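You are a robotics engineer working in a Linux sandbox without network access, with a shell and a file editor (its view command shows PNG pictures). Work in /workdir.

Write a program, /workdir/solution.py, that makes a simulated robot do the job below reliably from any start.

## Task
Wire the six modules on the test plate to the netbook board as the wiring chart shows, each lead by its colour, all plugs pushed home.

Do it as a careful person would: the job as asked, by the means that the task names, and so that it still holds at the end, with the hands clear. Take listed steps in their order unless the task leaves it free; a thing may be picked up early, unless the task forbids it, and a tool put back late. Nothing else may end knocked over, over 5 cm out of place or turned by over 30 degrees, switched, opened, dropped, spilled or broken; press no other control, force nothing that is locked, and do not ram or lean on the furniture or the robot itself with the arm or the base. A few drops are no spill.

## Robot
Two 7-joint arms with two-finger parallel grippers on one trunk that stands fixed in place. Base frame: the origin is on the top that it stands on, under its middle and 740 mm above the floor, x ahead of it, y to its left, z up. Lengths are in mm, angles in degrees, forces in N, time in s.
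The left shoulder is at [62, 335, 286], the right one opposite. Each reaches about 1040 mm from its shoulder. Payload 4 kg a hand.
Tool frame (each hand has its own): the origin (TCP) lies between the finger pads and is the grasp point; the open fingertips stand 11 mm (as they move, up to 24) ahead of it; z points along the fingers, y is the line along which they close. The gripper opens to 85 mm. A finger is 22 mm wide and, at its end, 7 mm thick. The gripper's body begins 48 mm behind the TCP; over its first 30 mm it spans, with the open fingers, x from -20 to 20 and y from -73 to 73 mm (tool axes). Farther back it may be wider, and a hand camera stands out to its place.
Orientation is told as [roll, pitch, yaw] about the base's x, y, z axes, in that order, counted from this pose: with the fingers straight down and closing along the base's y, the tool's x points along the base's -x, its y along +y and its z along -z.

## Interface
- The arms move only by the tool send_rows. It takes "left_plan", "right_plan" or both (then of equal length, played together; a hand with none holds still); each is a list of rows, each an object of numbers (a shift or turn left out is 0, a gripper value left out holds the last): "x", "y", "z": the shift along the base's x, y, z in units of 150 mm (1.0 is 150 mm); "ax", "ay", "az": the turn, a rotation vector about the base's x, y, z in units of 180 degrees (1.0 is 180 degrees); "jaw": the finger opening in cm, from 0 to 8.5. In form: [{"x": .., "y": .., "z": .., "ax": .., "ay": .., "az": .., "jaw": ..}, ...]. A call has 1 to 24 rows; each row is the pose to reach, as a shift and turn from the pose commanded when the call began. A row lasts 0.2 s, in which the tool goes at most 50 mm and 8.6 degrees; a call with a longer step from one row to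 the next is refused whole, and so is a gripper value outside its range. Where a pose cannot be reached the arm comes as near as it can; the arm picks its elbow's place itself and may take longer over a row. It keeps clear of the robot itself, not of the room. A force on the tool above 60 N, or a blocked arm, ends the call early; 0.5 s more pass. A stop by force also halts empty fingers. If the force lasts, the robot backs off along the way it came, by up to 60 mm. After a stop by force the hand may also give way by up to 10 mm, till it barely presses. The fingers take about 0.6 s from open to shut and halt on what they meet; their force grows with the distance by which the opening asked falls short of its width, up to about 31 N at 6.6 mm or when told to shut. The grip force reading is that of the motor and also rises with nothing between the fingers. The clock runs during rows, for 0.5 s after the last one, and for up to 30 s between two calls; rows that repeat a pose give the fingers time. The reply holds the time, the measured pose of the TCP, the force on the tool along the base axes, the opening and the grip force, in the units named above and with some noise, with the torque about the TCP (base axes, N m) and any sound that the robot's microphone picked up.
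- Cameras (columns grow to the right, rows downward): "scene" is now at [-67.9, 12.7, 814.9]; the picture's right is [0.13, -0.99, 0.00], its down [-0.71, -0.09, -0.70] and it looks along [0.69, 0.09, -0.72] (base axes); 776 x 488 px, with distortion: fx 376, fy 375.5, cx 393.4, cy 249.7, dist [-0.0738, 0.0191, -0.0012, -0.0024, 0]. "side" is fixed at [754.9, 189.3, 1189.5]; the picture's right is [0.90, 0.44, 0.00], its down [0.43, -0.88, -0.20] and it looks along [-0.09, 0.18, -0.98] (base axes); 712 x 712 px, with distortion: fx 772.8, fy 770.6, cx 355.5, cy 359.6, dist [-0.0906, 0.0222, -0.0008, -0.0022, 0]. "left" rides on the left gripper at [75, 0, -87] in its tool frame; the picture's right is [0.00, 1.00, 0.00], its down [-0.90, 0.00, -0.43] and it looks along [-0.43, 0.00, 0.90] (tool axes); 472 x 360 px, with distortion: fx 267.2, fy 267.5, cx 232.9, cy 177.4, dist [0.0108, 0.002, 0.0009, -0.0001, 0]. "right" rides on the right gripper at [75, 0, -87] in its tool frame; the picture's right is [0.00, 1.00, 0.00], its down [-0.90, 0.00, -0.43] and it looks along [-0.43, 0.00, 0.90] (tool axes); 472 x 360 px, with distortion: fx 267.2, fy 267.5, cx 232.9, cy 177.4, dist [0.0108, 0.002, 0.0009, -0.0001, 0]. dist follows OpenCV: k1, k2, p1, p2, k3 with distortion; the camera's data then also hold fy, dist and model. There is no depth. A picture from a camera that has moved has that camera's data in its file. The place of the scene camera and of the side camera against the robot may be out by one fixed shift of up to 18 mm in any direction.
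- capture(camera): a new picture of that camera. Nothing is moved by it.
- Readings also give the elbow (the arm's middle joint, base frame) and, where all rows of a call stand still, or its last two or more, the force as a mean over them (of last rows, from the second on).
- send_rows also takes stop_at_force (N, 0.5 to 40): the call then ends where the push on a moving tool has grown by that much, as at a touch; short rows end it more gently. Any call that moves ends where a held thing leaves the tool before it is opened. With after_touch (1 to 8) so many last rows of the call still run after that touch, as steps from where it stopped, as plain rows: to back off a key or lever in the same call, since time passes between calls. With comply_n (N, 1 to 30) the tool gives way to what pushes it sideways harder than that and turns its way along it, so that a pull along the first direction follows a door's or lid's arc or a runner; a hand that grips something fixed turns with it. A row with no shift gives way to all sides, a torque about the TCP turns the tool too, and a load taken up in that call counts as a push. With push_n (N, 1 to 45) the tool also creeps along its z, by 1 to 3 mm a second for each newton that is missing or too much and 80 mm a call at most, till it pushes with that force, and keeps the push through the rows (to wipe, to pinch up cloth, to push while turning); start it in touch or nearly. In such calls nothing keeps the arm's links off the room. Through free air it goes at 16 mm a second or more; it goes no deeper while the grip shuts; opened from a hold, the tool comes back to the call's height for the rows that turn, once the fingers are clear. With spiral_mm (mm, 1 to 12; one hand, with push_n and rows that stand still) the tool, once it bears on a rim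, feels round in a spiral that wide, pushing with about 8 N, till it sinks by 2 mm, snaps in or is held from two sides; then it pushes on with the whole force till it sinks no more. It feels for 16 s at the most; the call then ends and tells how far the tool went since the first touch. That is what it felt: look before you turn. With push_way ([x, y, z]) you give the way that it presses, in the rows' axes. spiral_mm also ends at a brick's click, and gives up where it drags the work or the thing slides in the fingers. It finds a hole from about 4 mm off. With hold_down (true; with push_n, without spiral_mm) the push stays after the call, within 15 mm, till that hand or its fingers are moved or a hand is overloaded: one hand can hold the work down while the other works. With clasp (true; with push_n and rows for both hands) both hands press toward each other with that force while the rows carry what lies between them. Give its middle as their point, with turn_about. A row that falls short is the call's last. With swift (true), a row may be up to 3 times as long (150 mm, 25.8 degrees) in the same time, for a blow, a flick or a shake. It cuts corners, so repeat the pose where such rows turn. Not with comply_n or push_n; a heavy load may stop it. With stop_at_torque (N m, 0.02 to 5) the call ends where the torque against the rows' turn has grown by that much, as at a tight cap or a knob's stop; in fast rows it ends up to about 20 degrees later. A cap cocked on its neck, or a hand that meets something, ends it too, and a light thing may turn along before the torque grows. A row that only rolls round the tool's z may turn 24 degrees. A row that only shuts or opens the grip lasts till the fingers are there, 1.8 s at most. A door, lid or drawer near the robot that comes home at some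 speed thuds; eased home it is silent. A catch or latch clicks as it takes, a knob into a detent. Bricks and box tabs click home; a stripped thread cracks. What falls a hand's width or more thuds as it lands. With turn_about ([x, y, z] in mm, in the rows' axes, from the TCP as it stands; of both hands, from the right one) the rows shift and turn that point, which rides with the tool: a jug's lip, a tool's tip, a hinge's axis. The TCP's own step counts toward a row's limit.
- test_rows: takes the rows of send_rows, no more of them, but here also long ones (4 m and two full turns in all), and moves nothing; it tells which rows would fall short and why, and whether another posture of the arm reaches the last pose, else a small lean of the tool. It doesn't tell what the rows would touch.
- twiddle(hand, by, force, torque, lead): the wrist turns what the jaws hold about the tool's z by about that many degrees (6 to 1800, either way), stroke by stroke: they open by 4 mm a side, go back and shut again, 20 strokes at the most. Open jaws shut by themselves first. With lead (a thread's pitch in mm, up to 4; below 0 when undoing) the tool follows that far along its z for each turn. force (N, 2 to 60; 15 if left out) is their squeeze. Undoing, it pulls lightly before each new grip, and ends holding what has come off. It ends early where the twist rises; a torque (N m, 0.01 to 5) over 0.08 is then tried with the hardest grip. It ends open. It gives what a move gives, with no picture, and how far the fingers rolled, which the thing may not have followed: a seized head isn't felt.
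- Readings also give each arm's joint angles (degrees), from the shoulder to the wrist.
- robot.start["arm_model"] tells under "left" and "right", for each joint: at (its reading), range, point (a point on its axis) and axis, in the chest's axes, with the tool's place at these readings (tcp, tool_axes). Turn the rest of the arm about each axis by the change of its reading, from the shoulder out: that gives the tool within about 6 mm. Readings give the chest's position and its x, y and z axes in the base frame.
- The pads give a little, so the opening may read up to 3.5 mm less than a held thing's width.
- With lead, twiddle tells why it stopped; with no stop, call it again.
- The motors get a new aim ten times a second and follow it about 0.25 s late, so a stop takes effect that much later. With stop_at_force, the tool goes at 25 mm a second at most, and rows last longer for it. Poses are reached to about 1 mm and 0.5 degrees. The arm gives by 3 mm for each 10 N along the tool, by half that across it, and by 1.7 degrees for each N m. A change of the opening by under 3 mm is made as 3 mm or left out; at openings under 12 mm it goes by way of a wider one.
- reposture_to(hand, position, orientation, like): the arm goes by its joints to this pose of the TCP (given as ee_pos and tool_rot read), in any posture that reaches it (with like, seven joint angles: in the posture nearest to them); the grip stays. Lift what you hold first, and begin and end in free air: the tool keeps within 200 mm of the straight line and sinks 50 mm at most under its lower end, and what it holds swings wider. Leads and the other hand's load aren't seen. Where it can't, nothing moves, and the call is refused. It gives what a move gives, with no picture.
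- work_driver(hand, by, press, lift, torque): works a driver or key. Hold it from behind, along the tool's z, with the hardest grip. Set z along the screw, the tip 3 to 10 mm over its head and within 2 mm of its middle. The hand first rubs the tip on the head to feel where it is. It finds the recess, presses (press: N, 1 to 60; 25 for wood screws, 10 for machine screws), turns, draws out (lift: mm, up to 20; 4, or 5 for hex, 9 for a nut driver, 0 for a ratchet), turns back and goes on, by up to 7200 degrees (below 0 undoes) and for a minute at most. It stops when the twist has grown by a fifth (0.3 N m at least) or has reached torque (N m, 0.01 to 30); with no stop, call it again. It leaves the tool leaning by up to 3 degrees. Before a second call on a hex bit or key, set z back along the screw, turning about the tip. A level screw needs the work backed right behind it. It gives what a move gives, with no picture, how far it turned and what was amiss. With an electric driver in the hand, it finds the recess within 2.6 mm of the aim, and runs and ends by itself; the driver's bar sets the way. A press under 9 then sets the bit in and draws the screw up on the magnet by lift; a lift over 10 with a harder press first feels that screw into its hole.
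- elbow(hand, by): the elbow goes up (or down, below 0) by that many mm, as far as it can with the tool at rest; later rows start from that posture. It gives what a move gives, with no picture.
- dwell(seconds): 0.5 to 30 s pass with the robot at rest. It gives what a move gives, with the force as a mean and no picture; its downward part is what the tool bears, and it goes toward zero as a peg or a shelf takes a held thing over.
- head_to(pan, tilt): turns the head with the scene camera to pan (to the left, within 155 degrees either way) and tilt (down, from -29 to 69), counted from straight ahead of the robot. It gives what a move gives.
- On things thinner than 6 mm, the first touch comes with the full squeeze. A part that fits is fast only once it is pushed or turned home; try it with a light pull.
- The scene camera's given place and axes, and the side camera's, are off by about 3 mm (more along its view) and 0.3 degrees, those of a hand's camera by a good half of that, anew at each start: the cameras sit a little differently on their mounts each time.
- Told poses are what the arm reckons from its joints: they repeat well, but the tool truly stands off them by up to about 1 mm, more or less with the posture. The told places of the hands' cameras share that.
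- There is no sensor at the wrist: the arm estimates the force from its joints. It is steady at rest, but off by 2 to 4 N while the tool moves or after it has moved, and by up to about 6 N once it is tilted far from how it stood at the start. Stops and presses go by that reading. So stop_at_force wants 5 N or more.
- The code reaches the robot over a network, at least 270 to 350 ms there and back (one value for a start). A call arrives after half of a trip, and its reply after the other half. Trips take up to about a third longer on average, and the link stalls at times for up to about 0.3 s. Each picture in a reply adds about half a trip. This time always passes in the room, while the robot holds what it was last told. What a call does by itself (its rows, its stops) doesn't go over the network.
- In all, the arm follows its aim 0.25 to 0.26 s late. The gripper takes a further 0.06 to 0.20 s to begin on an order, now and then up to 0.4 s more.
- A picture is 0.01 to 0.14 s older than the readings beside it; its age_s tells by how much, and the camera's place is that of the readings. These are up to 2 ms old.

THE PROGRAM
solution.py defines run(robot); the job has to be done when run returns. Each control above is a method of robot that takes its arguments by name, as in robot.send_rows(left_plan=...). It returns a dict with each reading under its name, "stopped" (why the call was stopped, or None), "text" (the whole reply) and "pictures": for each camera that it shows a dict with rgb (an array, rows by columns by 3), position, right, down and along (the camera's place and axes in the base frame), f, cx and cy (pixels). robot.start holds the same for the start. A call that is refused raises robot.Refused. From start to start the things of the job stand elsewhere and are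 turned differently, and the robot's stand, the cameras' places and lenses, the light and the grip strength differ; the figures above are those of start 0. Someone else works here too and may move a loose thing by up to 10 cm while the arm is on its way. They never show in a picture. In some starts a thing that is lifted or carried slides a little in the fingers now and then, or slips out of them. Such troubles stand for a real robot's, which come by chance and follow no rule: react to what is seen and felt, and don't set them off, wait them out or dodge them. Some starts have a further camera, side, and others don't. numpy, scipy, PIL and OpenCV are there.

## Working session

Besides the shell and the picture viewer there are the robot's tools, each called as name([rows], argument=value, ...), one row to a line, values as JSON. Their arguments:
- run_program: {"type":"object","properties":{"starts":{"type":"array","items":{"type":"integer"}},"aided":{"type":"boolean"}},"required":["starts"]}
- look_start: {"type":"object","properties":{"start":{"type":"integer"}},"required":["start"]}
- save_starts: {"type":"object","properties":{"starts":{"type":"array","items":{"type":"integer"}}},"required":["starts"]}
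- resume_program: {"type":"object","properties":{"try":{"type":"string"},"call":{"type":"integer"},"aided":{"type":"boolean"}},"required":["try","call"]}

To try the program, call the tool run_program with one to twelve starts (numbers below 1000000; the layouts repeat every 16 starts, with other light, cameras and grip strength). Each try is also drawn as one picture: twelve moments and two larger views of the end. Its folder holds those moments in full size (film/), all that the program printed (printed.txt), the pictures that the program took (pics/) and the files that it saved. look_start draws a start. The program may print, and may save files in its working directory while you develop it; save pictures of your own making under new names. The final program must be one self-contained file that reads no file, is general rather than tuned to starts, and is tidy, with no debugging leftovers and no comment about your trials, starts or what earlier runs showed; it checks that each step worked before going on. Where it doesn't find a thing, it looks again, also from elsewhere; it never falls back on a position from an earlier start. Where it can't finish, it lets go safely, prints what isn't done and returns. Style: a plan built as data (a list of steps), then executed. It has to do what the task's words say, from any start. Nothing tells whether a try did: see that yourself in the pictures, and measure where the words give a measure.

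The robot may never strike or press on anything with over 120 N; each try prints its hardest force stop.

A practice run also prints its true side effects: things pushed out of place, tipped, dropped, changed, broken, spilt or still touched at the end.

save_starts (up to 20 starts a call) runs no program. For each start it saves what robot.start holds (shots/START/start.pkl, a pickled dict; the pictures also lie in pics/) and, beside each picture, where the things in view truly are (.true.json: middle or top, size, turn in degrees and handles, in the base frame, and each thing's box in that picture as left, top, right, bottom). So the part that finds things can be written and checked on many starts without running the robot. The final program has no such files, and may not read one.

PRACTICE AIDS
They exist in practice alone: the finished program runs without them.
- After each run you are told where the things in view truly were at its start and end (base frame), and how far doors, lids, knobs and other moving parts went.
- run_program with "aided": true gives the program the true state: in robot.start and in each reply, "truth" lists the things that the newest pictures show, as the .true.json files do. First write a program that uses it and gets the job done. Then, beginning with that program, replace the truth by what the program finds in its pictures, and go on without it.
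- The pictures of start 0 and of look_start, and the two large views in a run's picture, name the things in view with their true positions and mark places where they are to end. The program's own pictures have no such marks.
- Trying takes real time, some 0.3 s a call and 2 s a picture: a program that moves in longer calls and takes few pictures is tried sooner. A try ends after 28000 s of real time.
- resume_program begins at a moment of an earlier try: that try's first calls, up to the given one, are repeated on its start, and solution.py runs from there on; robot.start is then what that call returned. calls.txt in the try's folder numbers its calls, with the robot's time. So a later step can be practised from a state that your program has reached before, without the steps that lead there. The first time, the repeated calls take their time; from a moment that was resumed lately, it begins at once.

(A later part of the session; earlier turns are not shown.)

```bash
cd /workdir && ls && wc -l src/*.py && cat src/a_base.py && cat src/c_arm.py
```

```text
base0.py
build.sh
dbg.py
dev.py
e1.py
e2.py
e3.py
e4.py
e5.py
exp0.py
fake.py
k1.py
k2.py
k3.py
k4.py
k5.py
k6.py
kin0.py
layouts.pkl
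lib.py
ly.py
m1.py
m2.py
m3.py
m4.py
m5.py
pics
runs
sd.py
sh.py
shots
sim.py
solution.py
src
start0
t1.py
t2.py
tools.py
v
why.py
z.py
  107 src/a_base.py
  318 src/b_see.py
  437 src/c_arm.py
  139 src/d_job.py
  265 src/e_job.py
 1266 total
"""Wire the six modules of the test plate to the netbook board, as the wiring chart shows.

The left arm does the work. It finds the plate, reads the chart, and then, lead by lead, picks
one plug up with the fingers slanted along it, lays the other end on a free part of the bench,
pushes the first plug home, and does the same with the second.

Lengths are in mm and angles in degrees. Unless said otherwise, places are in the plate's frame:
the origin is on the bench under the plate's middle, x runs from CAMERA to FAN, y toward the chart.
"""
from collections import namedtuple
from functools import lru_cache
from itertools import islice, permutations, product

import cv2
import numpy as np
from scipy.optimize import least_squares
from scipy.spatial.transform import Rotation

# ---------------------------------------------------------------- the parts

Socket = namedtuple("Socket", "x y kind")
MODULES = {
    "CAMERA": Socket(-100, 72, "flat"), "FAN": Socket(100, 72, "barrel"),
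    "SPEAKER": Socket(-100, 0, "jack"), "DRIVE": Socket(100, 0, "flat"),
    "TOUCHPAD": Socket(-100, -72, "flat"), "CHARGER": Socket(100, -72, "barrel"),
}
BOARD = {
    "A": Socket(-32, 58, "barrel"), "B": Socket(32, 58, "barrel"),
    "C": Socket(-32, 0, "flat"), "D": Socket(32, 0, "flat"),
    "E": Socket(-32, -58, "jack"), "F": Socket(32, -58, "flat"),
}
SOCKETS = {**MODULES, **BOARD}
SOCKET_TOP = 30.4
PLATE_HALF = (170, 115)
BENCH = (-385, 415, -203, 500)      # the free top round the plate: left, right, front, back

Shape = namedtuple("Shape", "wide thick tip bevel")
SHAPES = {"flat": Shape(17, 9, 9, 0.8), "barrel": Shape(11, 11, 10, 2.0), "jack": Shape(11, 11, 14, 2.0)}
BODY, RELIEF, CABLE = 26, 10, 215   # lengths of a plug's body, of its strain relief and of a cable
SEATED = 42.0                       # height of the body's middle when a plug is home

HUES = {"red": 0, "orange": 23, "yellow": 47, "green": 137, "blue": 222}
COLOURS = list(HUES) + ["white"]

CHART_SIZE, CHART_LEAN = (420, 300), 60
CHART_SCALE, CHART_MIDDLE = 1.1, 130    # the chart draws the sockets to this scale, this far up

UP = np.array([0.0, 0.0, 1.0])
TOOL_DOWN = np.diag([-1.0, 1.0, -1.0])
CAMERA_PLACE = np.array([75.0, 0.0, -87.0])
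CAMERA_AXIS = np.array([-0.431, 0.0, 0.902])


class Trouble(Exception):
    """A step did not work out."""


# ---------------------------------------------------------------- geometry

def turn(axis, degrees):
    c, s = np.cos(np.radians(degrees)), np.sin(np.radians(degrees))
    if axis == "x":
        return np.array([[1, 0, 0], [0, c, -s], [0, s, c]])
    if axis == "y":
        return np.array([[c, 0, s], [0, 1, 0], [-s, 0, c]])
    return np.array([[c, -s, 0], [s, c, 0], [0, 0, 1]])


def way(heading):
    return turn("z", heading)[:, 0]


def bearing(vector):
    return np.degrees(np.arctan2(vector[1], vector[0]))


def wrap(degrees):
    return (degrees + 180) % 360 - 180


def norm(vector):
    return np.linalg.norm(vector, axis=-1)


def mouth(name):
    return np.array([SOCKETS[name].x, SOCKETS[name].y, SOCKET_TOP])


class Frame:
    """A frame that stands in the robot's base frame."""

    def __init__(self, origin=(0, 0, 0), axes=np.eye(3)):
        self.origin, self.axes = np.array(origin, float), np.array(axes)

    def inside(self, place, axes):
        return (np.asarray(place, float) - self.origin) @ self.axes, self.axes.T @ axes

    def moved(self, shift, axes):
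        return Frame(self.origin + self.axes @ shift, self.axes @ axes)


class Plug(namedtuple("Plug", "middle heading pitch roll")):
    """A loose plug: its body's middle, where its tip points, how far that dips, and its roll."""

    @property
    def axes(self):
        return turn("z", self.heading) @ turn("y", self.pitch) @ turn("x", self.roll)


# ---------------------------------------------------------------- the arm

class Pose(namedtuple("Pose", "place heading lean")):
    """A pose of the tool. Its camera is on the side opposite the heading; lean tips the fingers to the heading."""

    @property
    def axes(self):
        return turn("z", self.heading) @ turn("y", -self.lean) @ TOOL_DOWN

    @classmethod
    def putting(cls, point, place, heading, lean):
        """The pose that has a point of the tool at a place."""
        return cls(place - cls(None, heading, lean).axes @ point, heading, lean)

    @classmethod
    def viewing(cls, target, distance, heading, lean, rise=0):
        """The pose whose camera sees the target so many degrees above the picture's middle."""
        return cls.putting(CAMERA_PLACE + distance * turn("y", rise) @ CAMERA_AXIS, target, heading, lean)

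    def at(self, point):
        return self.place + point @ self.axes.T

    def shifted(self, shift):
        return self._replace(place=self.place + shift)


def between(poses, step, turn_step):
    """The poses along a path after its first, no farther apart than the steps."""
    for a, b in zip(poses, poses[1:]):
        swing = np.hypot(b.heading - a.heading, b.lean - a.lean)
        count = int(np.ceil(max(norm(b.place - a.place) / step, swing / turn_step, 1e-6)))
        for share in np.arange(1, count + 1) / count:
            yield Pose(*(x + (y - x) * share for x, y in zip(a, b)))


Posture = namedtuple("Posture", "wrist elbow margin angles")    # margin: by how many mm the pose is in reach
SWING_BEST, SWING_PLAY = 21, 26     # the elbow's swing from the top toward the front, away from the wall
SWING_FLOOR = 120                   # with the tool below this height the elbow is left alone


class Chain:
    """The arm's joints, in the base frame and in radians."""

    def __init__(self, start):
        model, chest = start["arm_model"]["left"], np.array(start["chest position"])
        self.zero, self.range = np.radians(model["at"]), np.radians(model["range"])
        self.points, self.tcp = model["point"] + chest, model["tcp"] + chest
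        self.axes = model["axis"] / norm(np.array(model["axis"]))[:, None]
        self.tool = Rotation.from_matrix(np.transpose(model["tool_axes"])).as_matrix()

    def forward(self, angles):
        """The tool's place and axes, and each joint's place and axis."""
        swings = Rotation.from_rotvec(self.axes * (angles - self.zero)[:, None]).as_matrix()
        total, shift, points, axes = np.eye(3), np.zeros(3), [], []
        for point, axis, swing in zip(self.points, self.axes, swings):
            points.append(total @ point + shift)
            axes.append(total @ axis)
            total = total @ swing
            shift = points[-1] - total @ point
        return total @ self.tcp + shift, total @ self.tool, np.array(points), np.array(axes)

    def step(self, angles, place, axes, elbow=None):
        """The angles at a pose near by, reached as the robot does it: by the least motion of the joints."""
        for _ in range(3 if elbow is None else 40):
            tcp, tool, points, hinges = self.forward(angles)
            error = np.append((place - tcp) / 300, Rotation.from_matrix(axes @ tool.T).as_rotvec())
            slopes = np.hstack([np.cross(hinges, tcp - points) / 300, hinges])
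            if elbow is not None:
                error = np.append(error, (elbow - points[3]) / 1500)
                slopes = np.hstack([slopes, np.cross(hinges, points[3] - points) * (np.arange(7) < 3)[:, None] / 1500])
            change = np.linalg.solve(slopes @ slopes.T + 1e-3 * np.eye(7), slopes @ error)
            angles = np.clip(angles + change / max(1, abs(change).max() / 0.3), *self.range.T)
        return angles

    def swing(self, angles):
        """How far the elbow is swung from the top, in degrees about the line from shoulder to wrist."""
        shoulder, elbow, wrist = self.forward(angles)[2][1::2]
        out = (wrist - shoulder) / norm(wrist - shoulder)
        up = UP - out * out[2]
        return np.degrees(np.arctan2(np.cross(up, elbow - shoulder) @ out, up @ (elbow - shoulder)))

    def elbow(self, angles, swing):
        """Where the elbow is with another swing."""
        shoulder, elbow, wrist = self.forward(angles)[2][1::2]
        about = (wrist - shoulder) / norm(wrist - shoulder) * (swing - self.swing(angles))
        return shoulder + Rotation.from_rotvec(about, degrees=True).apply(elbow - shoulder)


class Arm:
    """The left arm, commanded and read in the plate's frame."""

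    def __init__(self, robot):
        self.robot, self.mount, self.jaw = robot, np.zeros(6), 85
        self.chain = Chain(robot.start)
        shoulder, elbow, wrist = self.chain.points[1::2]
        self.links = norm(elbow - shoulder), norm(wrist - elbow), norm(self.chain.tcp - wrist)
        self.reply = robot.start
        self.aim = self.told()
        self.use_frame(Frame())

    def told(self):
        angles = Rotation.from_euler("xyz", self.reply["left_tool_rot"], degrees=True)
        return np.array(self.reply["left_ee_pos"], float), angles.as_matrix() @ TOOL_DOWN

    def use_frame(self, frame):
        self.frame = frame
        self.shoulder = frame.inside(self.chain.points[1], np.eye(3))[0]
        self.pose = self.as_pose(*self.aim)

    def as_pose(self, place, axes):
        place, axes = self.frame.inside(place, axes)
        heading = bearing(axes[:, 1]) - 90
        lean = np.degrees(np.arctan2(axes[:, 2] @ way(heading), -axes[2, 2]))
        return self.unwound(Pose(place, heading, lean))

    def unwound(self, pose):
        """The pose with its heading counted as the last joint has to turn."""
        return pose._replace(heading=pose.heading + 360 * round(self.usual(pose)[-1] / 360))

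    def usual(self, pose):
        """The wrist and the elbow in the usual posture, with the wrist's bend and the last joint's angle."""
        upper, fore, hand = self.links
        axes = pose.axes
        wrist = pose.place - hand * axes[:, 2]
        span = norm(wrist - self.shoulder)
        out = (wrist - self.shoulder) / span
        along = min((upper ** 2 - fore ** 2 + span ** 2) / (2 * span), upper)
        front = np.array([out[1], -out[0], 0]) / norm(out[:2])
        aside = np.sin(np.radians(SWING_BEST)) * front + np.cos(np.radians(SWING_BEST)) * np.cross(front, out)
        elbow = self.shoulder + along * out + np.sqrt(upper ** 2 - along ** 2) * aside
        forearm = (wrist - elbow) @ axes
        bend = np.degrees(np.arctan2(norm(forearm[:2]), forearm[2]))
        roll = 180 - pose.heading + bearing(pose.place - self.shoulder)
        return wrist, elbow, bend, roll + wrap(-bearing(forearm) - roll) * min(bend / 30, 1)

    def posture(self, pose):
        wrist, elbow, bend, roll = self.usual(pose)
        span = norm(wrist - self.shoulder)
        margin = min(sum(self.links[:2]) - 12 - span, span - 262, 4 * (113 - bend), 4 * (163 - abs(roll)))
        return Posture(wrist, elbow, margin, None)

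    def foresee(self, last, angles, path):
        """The postures along a path from a pose; None stands where the elbow is to be brought back first."""
        for pose in path:
            ahead = self.chain.step(angles, *self.in_base(pose))
            play = SWING_PLAY if pose.place[2] > SWING_FLOOR else SWING_PLAY / 2
            if last.place[2] > SWING_FLOOR and abs(self.chain.swing(ahead) - SWING_BEST) > play:
                angles = self.chain.step(angles, *self.in_base(last), elbow=self.chain.elbow(angles, SWING_BEST))
                ahead = self.chain.step(angles, *self.in_base(pose))
                yield last, None
            angles, last = ahead, pose
            elbow, wrist = self.frame.inside(self.chain.forward(angles)[2][3::2], np.eye(3))[0]
            spare = np.degrees(abs(angles[:, None] - self.chain.range).min())
            yield pose, Posture(wrist, elbow, min(self.posture(pose).margin + 20, 4 * (spare - 2)), angles)

    def reposture(self, angles):
        place, axes = self.aim
        turned = Rotation.from_matrix(axes @ TOOL_DOWN).as_euler("xyz", degrees=True)
        self.reply = self.robot.reposture_to(hand="left", position=place.tolist(), orientation=turned.tolist(),
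                                             like=np.degrees(angles).tolist())
        if self.reply["stopped"]:
            self.halt(self.reply["stopped"])

    def tidy(self):
        """Swings the elbow back to its best place, in steps that hardly move the tool."""
        swing = self.chain.swing(self.angles)
        for goal in np.linspace(swing, SWING_BEST, 1 + round(abs(swing - SWING_BEST) / 12))[1:]:
            self.reposture(self.chain.step(self.angles, *self.aim, elbow=self.chain.elbow(self.angles, goal)))

    def unwind(self):
        """Takes the usual posture, if the wrist has flipped out of it."""
        usual = np.radians([0, 35, 20, 70, -10, 80, 150 - self.pose.heading])
        usual = self.chain.step(usual, *self.aim, elbow=self.chain.elbow(self.angles, SWING_BEST))
        if np.degrees(abs(usual - self.angles)).max() > 45:
            self.reposture(usual)

    def steer(self, poses, speed=200, jaw=None):
        """Moves through the poses, and stops on the way where the elbow would stray."""
        leg, path = [], between([self.pose, *poses], speed / 5.01, min(speed / 23, 7.9))
        for pose, posture in list(self.foresee(self.pose, self.angles, path)):
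            if posture:
                leg.append(pose)
                continue
            if leg:
                self.go(*leg, speed=speed, jaw=jaw)
            self.tidy()
            leg = []
        self.go(*leg, speed=speed, jaw=jaw)

    @property
    def actual(self):
        return self.as_pose(*self.told())

    @property
    def angles(self):
        return np.radians(self.reply["left_joint angles"])

    @property
    def force(self):
        return np.array(self.reply["left_wrist_force"]) @ self.frame.axes

    @property
    def gap(self):
        return self.reply["left_finger_gap"]

    def heard(self, sound):
        return any(line.startswith("heard") and sound in line for line in self.reply["text"].splitlines())

    def in_base(self, pose):
        moved = self.frame.moved(pose.place, pose.axes)
        return moved.origin, moved.axes

    def rows(self, poses):
        rows = []
        for place, axes in map(self.in_base, poses):
            swing = Rotation.from_matrix(axes @ self.aim[1].T).as_rotvec(degrees=True)
            values = [*(place - self.aim[0]) / 150, *swing / 180, self.jaw / 10]
            rows.append(dict(zip(("x", "y", "z", "ax", "ay", "az", "jaw"), map(float, values))))
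        return rows

    def can_follow(self, poses):
        """Whether the robot itself finds a path in reach."""
        for coarseness in (1, 1.5, 2.5, 4):
            path = list(between([self.pose, *poses], 80 * coarseness, 25 * coarseness))
            if len(path) <= 24:
                return "short" not in self.robot.test_rows(left_plan=self.rows(path))["text"]
        return False

    def go(self, *poses, speed=200, jaw=None, rest=1, slack=10):
        """Moves through the poses at so many mm a second, and waits so many rows at the last."""
        self.jaw = self.jaw if jaw is None else jaw
        path = list(between([self.pose, *(poses or [self.pose])], speed / 5, min(speed / 22, 8)))
        path += path[-1:] * rest
        for part in np.array_split(np.arange(len(path)), -(-len(path) // 24)):
            self.reply = self.robot.send_rows(left_plan=self.rows([path[index] for index in part]))
            self.pose = path[part[-1]]
            self.aim = self.in_base(self.pose)
            place, axes = self.told()
            askew = np.degrees(Rotation.from_matrix(axes @ self.aim[1].T).magnitude())
            fell_short = "out of reach" in self.reply["text"]
            if self.reply["stopped"] or fell_short or norm(place - self.aim[0]) > slack or askew > 5:
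                self.halt(self.reply["stopped"] or "the arm fell short")

    def halt(self, why):
        self.aim, self.pose = self.told(), self.actual
        raise Trouble(why)

    def settle(self, pose, point):
        """Goes to a pose close by and trims it till a point of the tool is in its place."""
        self.go(pose, speed=60, rest=2)
        for _ in range(3):
            error = pose.at(point) - self.placed(point)
            if norm(error) < 0.35:
                break
            self.go(self.pose.shifted(error), speed=60, rest=2)

    def placed(self, point):
        """Where a point of the tool is, by the readings."""
        place, axes = self.frame.inside(*self.told())
        return place + axes @ point

    def look(self):
        return View(self.robot.capture(camera="left")["pictures"]["left"], self.frame, self.mount)


def finger_end(jaw):
    """How far the fingertips stand ahead of the TCP; they swing back as they open."""
    return np.sqrt(57 ** 2 - (jaw / 2 - 6) ** 2) - 33


@lru_cache
def hand_boxes(jaw):
    """The hand as rounded boxes in the tool's frame, mirrored in y: x, y and z ranges and a radius."""
    side, end = jaw / 2, finger_end(jaw)
    return np.array([
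        (-11, 11, side, side + 7, end - 38, end, 0),                    # pad
        (-7, 7, side + 7, side + 14, end - 38, end - 4, 0),             # finger
        (-10, 10, side + 4, side + 26, -40, end - 42, 4),               # finger joint
        (-14, 14, 0, 56 + side / 4, -88, -50, 6),                       # knuckles
        (-12, 12, 0, 14, -150, -118, 26),                               # gripper body
        (0, 0, 0, 0, -320, -190, 48),                                   # wrist
        (30, 62, 0, 35, -172, -138, 12),                                # wrist housing
        (35, 68, 0, 4, -122, -108, 3),                                  # camera stalk
        (75, 87, 0, 1, -106, -94, 13),                                  # camera
    ], float)


@lru_cache
def hand_corners(jaw):
    return np.array([(*corner, box[6]) for box in hand_boxes(jaw) for side in (1, -1)
                     for corner in product(box[0:2], [side * box[3]], box[4:6])])


def clearance(pose, jaw, balls):
    """The least distance between the hand and some balls (rows of x, y, z and radius)."""
    local = (balls[:, :3] - pose.place) @ pose.axes
    near = (abs(local[:, :2]) < 150).all(1) & (local[:, 2] < 80)
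    if not near.any():
        return 50.0
    local, boxes = local[near], hand_boxes(jaw)[:, None]
    local[:, 1] = abs(local[:, 1])
    beyond = np.maximum(boxes[..., 0:6:2] - local, local - boxes[..., 1:6:2])
    distance = norm(np.maximum(beyond, 0)) + np.minimum(beyond.max(-1), 0) - boxes[..., 6] - balls[near, 3]
    return min(distance.min(), 50.0)


# ---------------------------------------------------------------- the room

def balls_at(points, radius):
    points = np.reshape(points, (-1, 3))
    return np.column_stack([points, np.full(len(points), radius)])


def seated_plug(name):
    return np.array([(*mouth(name) + UP * height, radius) for height, radius in ((8, 8), (17, 8), (26, 4), (33, 3))])


def sag(a, b):
    """The rough course of a cable between two seated plugs: it bends over above each and sags between them."""
    share = np.linspace(0, 1, 15)[:, None]
    return (mouth(a) * (1 - share) + mouth(b) * share) * [1, 1, 0] + UP * (72 + 16 * np.cos(2 * np.pi * share))


def trailing(socket, place):
    """The rough course of a cable from a seated plug to one that lies on the bench."""
    share = np.linspace(0.03, 0.6, 14)[:, None]
    height = np.interp(share, (0, 0.05, 0.13, 0.23, 0.4, 0.6), (65, 82, 85, 68, 36, 14))
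    return (mouth(socket) * (1 - share) + place * share) * [1, 1, 0] + UP * height


class Room:
    """What the hand has to keep clear of."""

    def __init__(self):
        self.chart, self.wiring, self.seated = None, {}, set()
        self.lying, self.trail = {}, np.zeros((0, 3))
        fixed = [balls_at(level_grid(mouth(name), 7, 7, SOCKET_TOP - 4), 4) for name in SOCKETS]
        fixed += [balls_at(level_grid((1.36 * x, y), 18, 9, 24), 5) for x, y, _ in MODULES.values()]
        plate = level_grid((0, 0), np.subtract(PLATE_HALF, 3), 4, 5)
        fixed += [balls_at(edge, 3.5) for edge in (plate[0], plate[-1], plate[:, 0], plate[:, -1])]
        fixed.append(balls_at(level_grid((BENCH[0] - 150, 0), (144, 140), 12, 32), 8))
        self.fixed = np.vstack(fixed)

    def chart_gap(self, points):
        """How far points are from the chart and its stand."""
        if self.chart is None:
            return np.full(len(points), np.inf)
        x, y, z = ((points - [*self.chart[:2], 0]) @ turn("z", self.chart[2])).T
        lean = np.radians(CHART_LEAN)
        beyond = np.array([abs(x) - CHART_SIZE[0] / 2, z * np.cos(lean) - y * np.sin(lean),
                           z - CHART_SIZE[1] * np.sin(lean), y - CHART_SIZE[1] * np.cos(lean) - 30]).T
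        return norm(np.maximum(beyond, 0)) + np.minimum(beyond.max(1), 0)

    def hard(self):
        return np.vstack([self.fixed, *map(seated_plug, self.seated)])

    def cables(self):
        cables = [balls_at(sag(*pair), 4) for pair in self.wiring.values() if self.seated >= set(pair)]
        return np.vstack([balls_at(self.trail, 4), *cables])

    def loose(self, but=None):
        return np.vstack([np.zeros((0, 4))] + [balls for colour, balls in self.lying.items() if colour != but])

    def free(self, points):
        """Which points are over the bare bench."""
        x, y = points[..., 0], points[..., 1]
        on_bench = (x > BENCH[0]) & (x < BENCH[1] - 6) & (y > BENCH[2]) & (y < BENCH[3])
        off_plate = (abs(x) > PLATE_HALF[0]) | (abs(y) > PLATE_HALF[1])
        return on_bench & off_plate & (self.chart_gap(points.reshape(-1, 3)).reshape(x.shape) > 3)

    def gap_at(self, points, colour):
        """How much bare bench is round some points, up to 30 mm."""
        x, y = points[:, 0], points[:, 1]
        gaps = [x - BENCH[0], BENCH[1] - x, y - BENCH[2], self.chart_gap(points),
                np.maximum(abs(x) - PLATE_HALF[0], abs(y) - PLATE_HALF[1])]
        others = self.loose(but=colour)
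        gaps += list(norm(others[:, None, :2] - points[:, :2]) - others[:, 3:] - 12)
        return min(np.min(gaps), 30)

    def room_for(self, pose, jaw, posture, shoulder):
        """The arm's margin to the chart and the walls."""
        wrist, elbow, corners = posture.wrist, posture.elbow, hand_corners(jaw)
        limbs = np.vstack([np.linspace(pose.at(-190 * UP), wrist, 4), np.linspace(wrist, elbow, 6)])
        balls = np.vstack([np.column_stack([pose.at(corners[:, :3]), corners[:, 3]]), balls_at(limbs, 50),
                           balls_at(np.linspace(elbow, shoulder, 8)[:-2], 75)])
        gaps = np.min([self.chart_gap(balls[:, :3]), BENCH[1] + 12 - balls[:, 0], BENCH[3] + 12 - balls[:, 1]], 0)
        return (gaps - balls[:, 3]).min()


class Router:
    """Finds ways for the hand that keep in reach, clear of the room, and among the allowed poses."""

    def __init__(self, arm, room, jaw, allowed=lambda pose: True):
        self.arm, self.room, self.jaw, self.allowed = arm, room, jaw, allowed
        self.hard, self.cables = room.hard(), room.cables()
        self.chance = np.random.default_rng(int(arm.reply["clock"]))

    def margins(self, pose, posture):
        """How far a pose is from the end of the reach, the chart and walls, the bench, hard things and cables."""
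        corners = hand_corners(self.jaw)
        return np.array([posture.margin, self.room.room_for(pose, self.jaw, posture, self.arm.shoulder),
                         (pose.at(corners[:, :3])[:, 2] - corners[:, 3]).min(),
                         clearance(pose, self.jaw, self.hard), clearance(pose, self.jaw, self.cables)])

    def ways(self, vias, target):
        """Paths that pass near some poses; they come no nearer to anything than is usual, or than their ends are."""
        def fine(pose, posture, spare=0):
            return self.allowed(pose) and (self.margins(pose, posture) >= least + spare).all()

        def stand_ins(via):
            for spread in np.linspace(0, 1, 16):
                noises = self.chance.normal(size=(15, 5)) * spread * [110, 110, 50, 50, 30]
                poses = (Pose(via.place + noise[:3], via.heading + noise[3], via.lean + noise[4]) for noise in noises)
                yield from islice((pose for pose in poses if fine(pose, arm.posture(pose), 6)), 1)

        def onward(last, angles, stage):
            if stage == len(stages):
                yield []
                return
            for pose in list(stages[stage]):
                path = list(between([last, pose], 25, 7))
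                if not all(self.allowed(step) and arm.posture(step).margin >= least[0] - 20 for step in path):
                    continue
                for step, posture in arm.foresee(last, angles, path):
                    if posture and not fine(step, posture):
                        break
                else:
                    yield from ([pose, *rest] for rest in onward(pose, posture.angles, stage + 1))
                    stages[stage] = [other for other in stages[stage] if other is not pose or pose is target]

        arm = self.arm
        ends = np.min([self.margins(pose, arm.posture(pose)) for pose in (arm.pose, target)], 0)
        least = np.minimum(ends - [1, 2, 0.5, 1, 15], [0, 12, 20, 8, 8])
        stages = [list(stand_ins(via)) for via in vias] + [[target] * int(arm.posture(target).margin > 0)]
        return onward(arm.pose, arm.angles, 0)
```

```bash
cd /workdir && cat src/d_job.py && cat dev.py && cat e4.py && cat build.sh
```

```text
# ---------------------------------------------------------------- choosing how

Grip = namedtuple("Grip", "pose jaw slant middle width tip")    # middle, tip: the plug's, in the tool's frame
Entry = namedtuple("Entry", "socket heading")
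Lay = namedtuple("Lay", "entry trail overshoot")
FINGER_LOW = 1.2                                                # how far the fingers stay off the bench
BEND_RADIUS = 15
SLANTS = (32, 38, 44, 50)
TRAIL_LENGTH = 195                                              # how far from its socket a trailed plug comes to lie
LAY_PATH = ((180, 182), (172, 155), (145, 110), (100, 75), (0, 52))     # the held tip: out from the socket, and up


def plug_axis(slant):
    """A held plug's axis in the tool's frame; it slants from the fingers toward the camera."""
    return turn("y", slant) @ UP


def grip_for(plug, kind, slant, skew=0, play=14):
    """The grip that has the fingers' lower corners beside a plug, turned off its line by skew."""
    width = SHAPES[kind].thick if abs(plug.roll) > 45 else SHAPES[kind].wide
    square = Pose(None, plug.heading + 180, slant + plug.pitch - 90)
    corner = plug.middle + (9.5 - 22 * np.sin(np.radians(slant))) * plug.axes[:, 0]
    corner[2] = max(FINGER_LOW, corner[2] - 6)
    square = Pose.putting([-11, 0, 24], corner, *square[1:])
    middle = (plug.middle - square.place) @ square.axes
    return Grip(Pose.putting(middle, plug.middle, square.heading + skew, square.lean), width + play + abs(skew) / 2.5,
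                slant, middle, width, middle + plug_axis(slant) * (BODY / 2 + SHAPES[kind].tip))


def cable_needed(socket, grip, pose):
    """How much cable it takes from a seated plug to the held one, with the bends at both ends."""
    back = -pose.axes @ plug_axis(grip.slant)
    chord = pose.at(grip.middle) + back * (BODY / 2 + RELIEF) - mouth(socket) * [1, 1, 0] - UP * (SEATED + BODY / 2 + RELIEF)
    bends = np.arccos(np.array([UP, -back]) @ chord / norm(chord))
    return norm(chord) + BEND_RADIUS * (bends - np.sin(bends)).sum()


def lying(place, heading, kind):
    return Plug(place * [1, 1, 0] + UP * SHAPES[kind].thick / 2, heading, 0, 0)


def best(options):
    """The cheapest of some pairs of cost and choice; its cost is infinite if there is none."""
    return min(options, key=lambda option: option[0], default=(np.inf, None))


class Planner:
    """Weighs grips, ways into a socket and places for the free end against the room as it is."""

    def __init__(self, arm, room, colour):
        self.arm, self.room, self.colour = arm, room, colour
        self.kind = SOCKETS[room.wiring[colour][0]].kind
        self.hard, self.cables, self.loose = room.hard(), room.cables(), room.loose(but=colour)

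    def upright(self, grip, tip, heading):
        """The pose that has the held plug upright with its tip at a place."""
        return self.arm.unwound(Pose.putting(grip.tip, tip, heading, grip.slant))

    def cost(self, poses, jaw, hard):
        """Infinite for poses out of reach or in touch with something hard; else more, the tighter they are."""
        postures = [self.arm.posture(pose) for pose in poses]
        reach = min(posture.margin for posture in postures)
        if reach < 5:
            return np.inf
        gap = min(min(clearance(pose, jaw, hard), self.room.room_for(pose, jaw, posture, self.arm.shoulder) - 8)
                  for pose, posture in zip(poses, postures))
        brush = max(10 - min(clearance(pose, jaw, self.cables) for pose in poses), 0)
        return np.inf if gap < 1 else max(25 - reach, 0) / 10 + max(8 - gap, 0) / 3 + brush / 10

    def grip(self, plug, slant, hard):
        options = []
        for skew in (0, 10, -10, 20, -20, 30, -30):
            for play in (14, 8):
                grip = grip_for(plug, self.kind, slant, skew, play)
                grip = grip._replace(pose=self.arm.unwound(grip.pose))
                crowding = sum(max(1 - clearance(grip.pose, jaw, self.loose), 0) for jaw in (grip.jaw, grip.width))
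                cost = self.cost([grip.pose, grip.pose.shifted(UP * 60)], grip.jaw, hard)
                options.append((cost + (skew / 14) ** 2 + (play < 10) + 2 * crowding, grip))
                if not crowding:
                    break
        return best(options)

    def first(self, plug):
        """The best grip on a plug of a lead that lies loose."""
        return best((cost + (slant - SLANTS[0]) / 10, grip) for slant in SLANTS for cost, grip in [self.grip(plug, slant, self.hard)])

    def entries(self, socket, grip, hard):
        """The headings with which a held plug can go into a socket, with their costs."""
        headings = range(0, 360, 15)
        if self.kind == "flat":
            headings = (90, 270) if grip.width == SHAPES["flat"].wide else (0, 180)
        hard = hard[norm(hard[:, :2] - mouth(socket)[:2]) > 14]
        for heading in headings:
            poses = [self.upright(grip, mouth(socket) + UP * height, heading) for height in (-SHAPES[self.kind].tip, 50)]
            yield self.cost(poses, grip.width + 10, hard), Entry(socket, heading)

    def second(self, plug, first, socket):
        """The best grip on a plug that trails from a first socket, together with the way into its own."""
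        options, hard = [], np.vstack([self.hard, seated_plug(first)])
        for slant in SLANTS[1:]:
            grip_cost, grip = self.grip(plug, slant, hard)
            if grip_cost < np.inf:
                grip_cost += max(8 - clearance(grip.pose, grip.jaw, balls_at(trailing(first, plug.middle), 2)), 0) / 6
                cost, entry = best(
                    (cost + abs(self.upright(grip, mouth(socket), entry.heading).heading - grip.pose.heading) / 200, entry)
                    for cost, entry in self.entries(socket, grip, hard))
                options.append((grip_cost + cost + (slant - SLANTS[1]) / 20, (grip, entry)))
        return best(options)

    def lay_path(self, grip, lay):
        foot = mouth(lay.entry.socket) * [1, 1, 0]
        return [self.upright(grip, foot + way(lay.trail) * (out - lay.overshoot) + UP * up, lay.entry.heading)
                for out, up in LAY_PATH]

    def lay(self, grip):
        """Which socket to fill first, and where to trail the other end so that it can be picked up."""
        options, pair = [], self.room.wiring[self.colour]
        tall = np.vstack([self.cables, self.hard[self.hard[:, 2] > 45], [(1e3, 0, 0, 0)]])
        for first, second in (pair, pair[::-1]):
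            entries = [option for option in self.entries(first, grip, self.hard) if option[0] < np.inf]
            foot = mouth(first) * [1, 1, 0]
            for trail in range(0, 360, 5):
                course = foot + np.outer(np.arange(20, 150, 10), way(trail))
                crossing = max(25 - norm(tall[:, None, :2] - course[:, :2]).min(), 0) / 8
                space = self.room.gap_at(foot + np.outer(TRAIL_LENGTH + np.arange(-26, 27, 13), way(trail)), self.colour)
                lays = []
                for (cost, entry), overshoot in product(entries if space > 2 else [], (30, 0)):
                    twist = abs(wrap(trail - entry.heading)) / (40 if self.kind == "flat" else 60)
                    if twist <= 1:
                        lay = Lay(entry, trail, overshoot)
                        cost += self.cost(self.lay_path(grip, lay)[::2], grip.width, self.hard)
                        lays.append((cost + crossing + twist ** 2 / 2 + max(22 - space, 0) / 4 + (overshoot == 0), lay))
                cost, lay = best(lays)
                if cost < np.inf:
                    options.append((cost, (lay, lying(foot + way(trail) * TRAIL_LENGTH, trail, self.kind), first, second)))
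        self.options = sorted(((cost + self.second(*rest)[0], lay) for cost, (lay, *rest) in options), key=lambda o: o[0])
        return best(self.options)


# ---------------- dev hooks
import pickle
VERB=[1];np.set_printoptions(suppress=True)
_go=Arm.go
def go(self,*a,**k):
    try: _go(self,*a,**k)
    finally:
        r=self.reply;p=self.actual;el=self.frame.inside(r['left_elbow'],np.eye(3))[0]
        ex=[l for l in r['text'].split('\n') if not l.startswith(('left_','right_','clock','chest','head ','left joints','right joints'))]
        VERB[0] and print(f"t={r['clock']} {p.place.round(1)} h{p.heading:.0f} l{p.lean:.0f} e{(p.place-self.pose.place).round(1)} f{self.force.round(0)} g{self.gap} q567{np.round(r['left_joint angles'][4:]).astype(int)} sw{self.chain.swing(self.angles):.0f}",r['stopped'] or '',*ex)
Arm.go=go
def note(self,tag,col,grip,cam='left'):
    try: d=self.robot.capture(camera=cam)
    except self.robot.Refused: return
    place,axes=self.arm.frame.inside(*self.arm.told())
    for t in d.get('truth',[]):
        if t['name']==col+' plug':
            c=(self.arm.frame.inside(t['centre'],np.eye(3))[0]-place)@axes
            e=(c-grip.middle)@turn('y',grip.slant)-UP*SHAPES[self.kind(col)].tip/2
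            if norm(e)<30: print('   NOTE',tag,e.round(1),'tilt',t['tilt'],'yaw',round(t['yaw']-45))
Job.note=note
def setup(robot):
    J=Job(robot);J.find_plate();J.read_chart();print(J.room.chart,J.room.wiring);J.calibrate()
    print('FRAME',J.arm.frame.origin.round(2),Rotation.from_matrix(J.arm.frame.axes).as_euler('xyz',degrees=True).round(2),J.arm.mount.round(2))
    return J
_tidy=Arm.tidy
def tidy(self,**k):
    a=self.reply;_tidy(self,**k);b=self.reply
    if a is not b and VERB[0]: print('TIDY',a['clock'],b['clock'],np.round(a['left_joint angles']),np.round(b['left_joint angles']),np.round(self.told()[0]-self.aim[0],1))
Arm.tidy=tidy
def quick(robot):
    J=Job(robot);arm=J.arm;arm.use_frame(Frame((624.49,394.13,-.2),turn('z',45.06)));arm.mount=np.array([-0.63,0.21,0.72,-0.26,0.02,0])
    J.room.chart=np.array([-13,207,1.25]);J.room.wiring={'red': ('CHARGER', 'B'), 'orange': ('DRIVE', 'F'), 'yellow': ('FAN', 'A'), 'green': ('SPEAKER', 'E'), 'blue': ('TOUCHPAD', 'C'), 'white': ('CAMERA','D')}
    arm.go(arm.pose.shifted(UP * max(320 - arm.pose.place[2], 0)));arm.go(arm.unwound(Pose(np.array([-30, 20, 320]), 270, -10)));J.recentre()
    return J
def truth(J,col,S,tag,cam='side'):
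    d=J.robot.capture(camera=cam);o=[]
    for t in d.get('truth',[]):
        if t['name']==col+' plug':
            c=J.arm.frame.inside(t['centre'],np.eye(3))[0]
            o.append((c[2],f"{c.round()} r{norm((c-S)[:2]):.0f} b{bearing(c-S)%360:.0f} yaw{t['yaw']-45:.0f} tilt{t['tilt']}"))
    print(tag,d.get('taken'),min(o)[1] if o else None)
def resumed(robot,frame=((624.42,394.02,-.31),45.02),mount=(-0.22,0.02,0.99,-0.27,-0.07,0.02),chart=(-13,207,1.25)):
    if 'arm_model' not in robot.start: robot.start['arm_model']=MODEL;robot.start['chest position']=CHEST
    J=Job(robot);arm=J.arm;arm.use_frame(Frame(frame[0],turn('z',frame[1])));arm.mount=np.array(mount);arm.jaw=min(85,arm.gap) if robot.start['left_grasp_force']<10 else 0
    J.room.chart=np.array(chart);J.room.wiring={'red': ('CHARGER', 'B'), 'orange': ('DRIVE', 'F'), 'yellow': ('FAN', 'A'), 'green': ('SPEAKER', 'E'), 'blue': ('TOUCHPAD', 'C'), 'white': ('CAMERA','D')}
    return J
def can_follow(self,poses):
    for coarseness in (1, 1.5, 2.5, 4):
        path = list(between([self.pose, *poses], 80 * coarseness, 25 * coarseness))
        if len(path) <= 24:
            t=self.robot.test_rows(left_plan=self.rows(path))["text"]
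            if 'short' in t: print('TEST',[(p.place.round().tolist(),round(p.heading),round(p.lean)) for p in [self.pose,*poses]],t[:500])
            return "short" not in t
    return False
Arm.can_follow=can_follow
MODEL={'left': {'at': [-31.05, 22.71, 11.12, 82.15, -4.42, 75.54, -137.55], 'range': [[-175.0, 175.0], [-126.0, 126.0], [-175.0, 175.0], [2.0, 145.0], [-175.0, 175.0], [-117.0, 117.0], [-175.0, 175.0]], 'point': [[60.0, 330.0, -128.3], [57.2, 334.6, 0.0], [123.5, 382.0, 194.1], [197.3, 419.1, 387.7], [350.5, 550.5, 335.3], [426.3, 619.6, 308.8], [426.5, 619.5, 141.4]], 'axis': [[0.0, 0.0, -1.0], [-0.5158, 0.8567, 0.0], [0.3308, 0.1992, 0.9225], [-0.6586, 0.7488, 0.0745], [0.7147, 0.6534, -0.2493], [-0.6748, 0.738, -0.0002], [0.0004, 0.0001, -1.0]], 'slides': [False, False, False, False, False, False, False], 'tcp': [426.6, 619.5, -0.7], 'tool_axes': [[-1.0, 0.0003, -0.0004], [0.0003, 1.0, 0.0001], [0.0004, 0.0001, -1.0]]}, 'right': {'at': [-29.7, 26.95, -42.91, 91.34, 19.24, 69.3, 162.94], 'range': [[-175.0, 175.0], [-126.0, 126.0], [-175.0, 175.0], [2.0, 145.0], [-175.0, 175.0], [-117.0, 117.0], [-175.0, 175.0]], 'point': [[60.0, -330.0, -128.3], [57.3, -334.7, 0.0], [137.0, -387.4, 187.6], [218.8, -428.7, 377.1], [404.3, -365.8, 305.5], [499.0, -336.7, 268.2], [499.1, -336.5, 100.7]], 'axis': [[0.0, 0.0, 1.0], [0.4954, 0.8686, 0.0], [-0.3936, 0.2245, -0.8914], [-0.1643, 0.9369, 0.3085], [-0.895, -0.2731, 0.3527], [-0.2918, 0.9565, 0.0003], [-0.0006, -0.0005, 1.0]], 'slides': [False, False, False, False, False, False, False], 'tcp': [499.1, -336.4, -41.3], 'tool_axes': [[-1.0, 0.0016, -0.0006], [0.0016, 1.0, 0.0005], [0.0006, 0.0005, -1.0]]}}
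CHEST=[-0.4, 0.4, 285.9]
import sys,traceback
def run(robot):
    out=sys.stdout;sys.stdout=open('log.txt','w',buffering=1)
    try: main(robot);res='END'
    except Exception as e:
        traceback.print_exc(file=sys.stdout);res=repr(e)+' '+' < '.join(x.name for x in traceback.extract_tb(e.__traceback__)[::-1][:5])
    sys.stdout=out;print(res[:200])
def main(robot):
    VERB[0]=0;J=setup(robot)
    for side in (1,-1): J.survey(side,'red')
    for col in ('orange','blue','white','green','red','yellow'):
        print('=====',col,J.arm.reply['clock'])
        place=J.first_end(col)
        J.second_end(col,place)
        J.view_from(Pose.viewing(UP*40,280,270,0,14))
#!/bin/bash
# build.sh [extra run file]: lib.py = all parts; solution.py = parts + extra
cd /workdir; cat src/[a-e]_*.py > lib.py; cat lib.py $1 > solution.py
```

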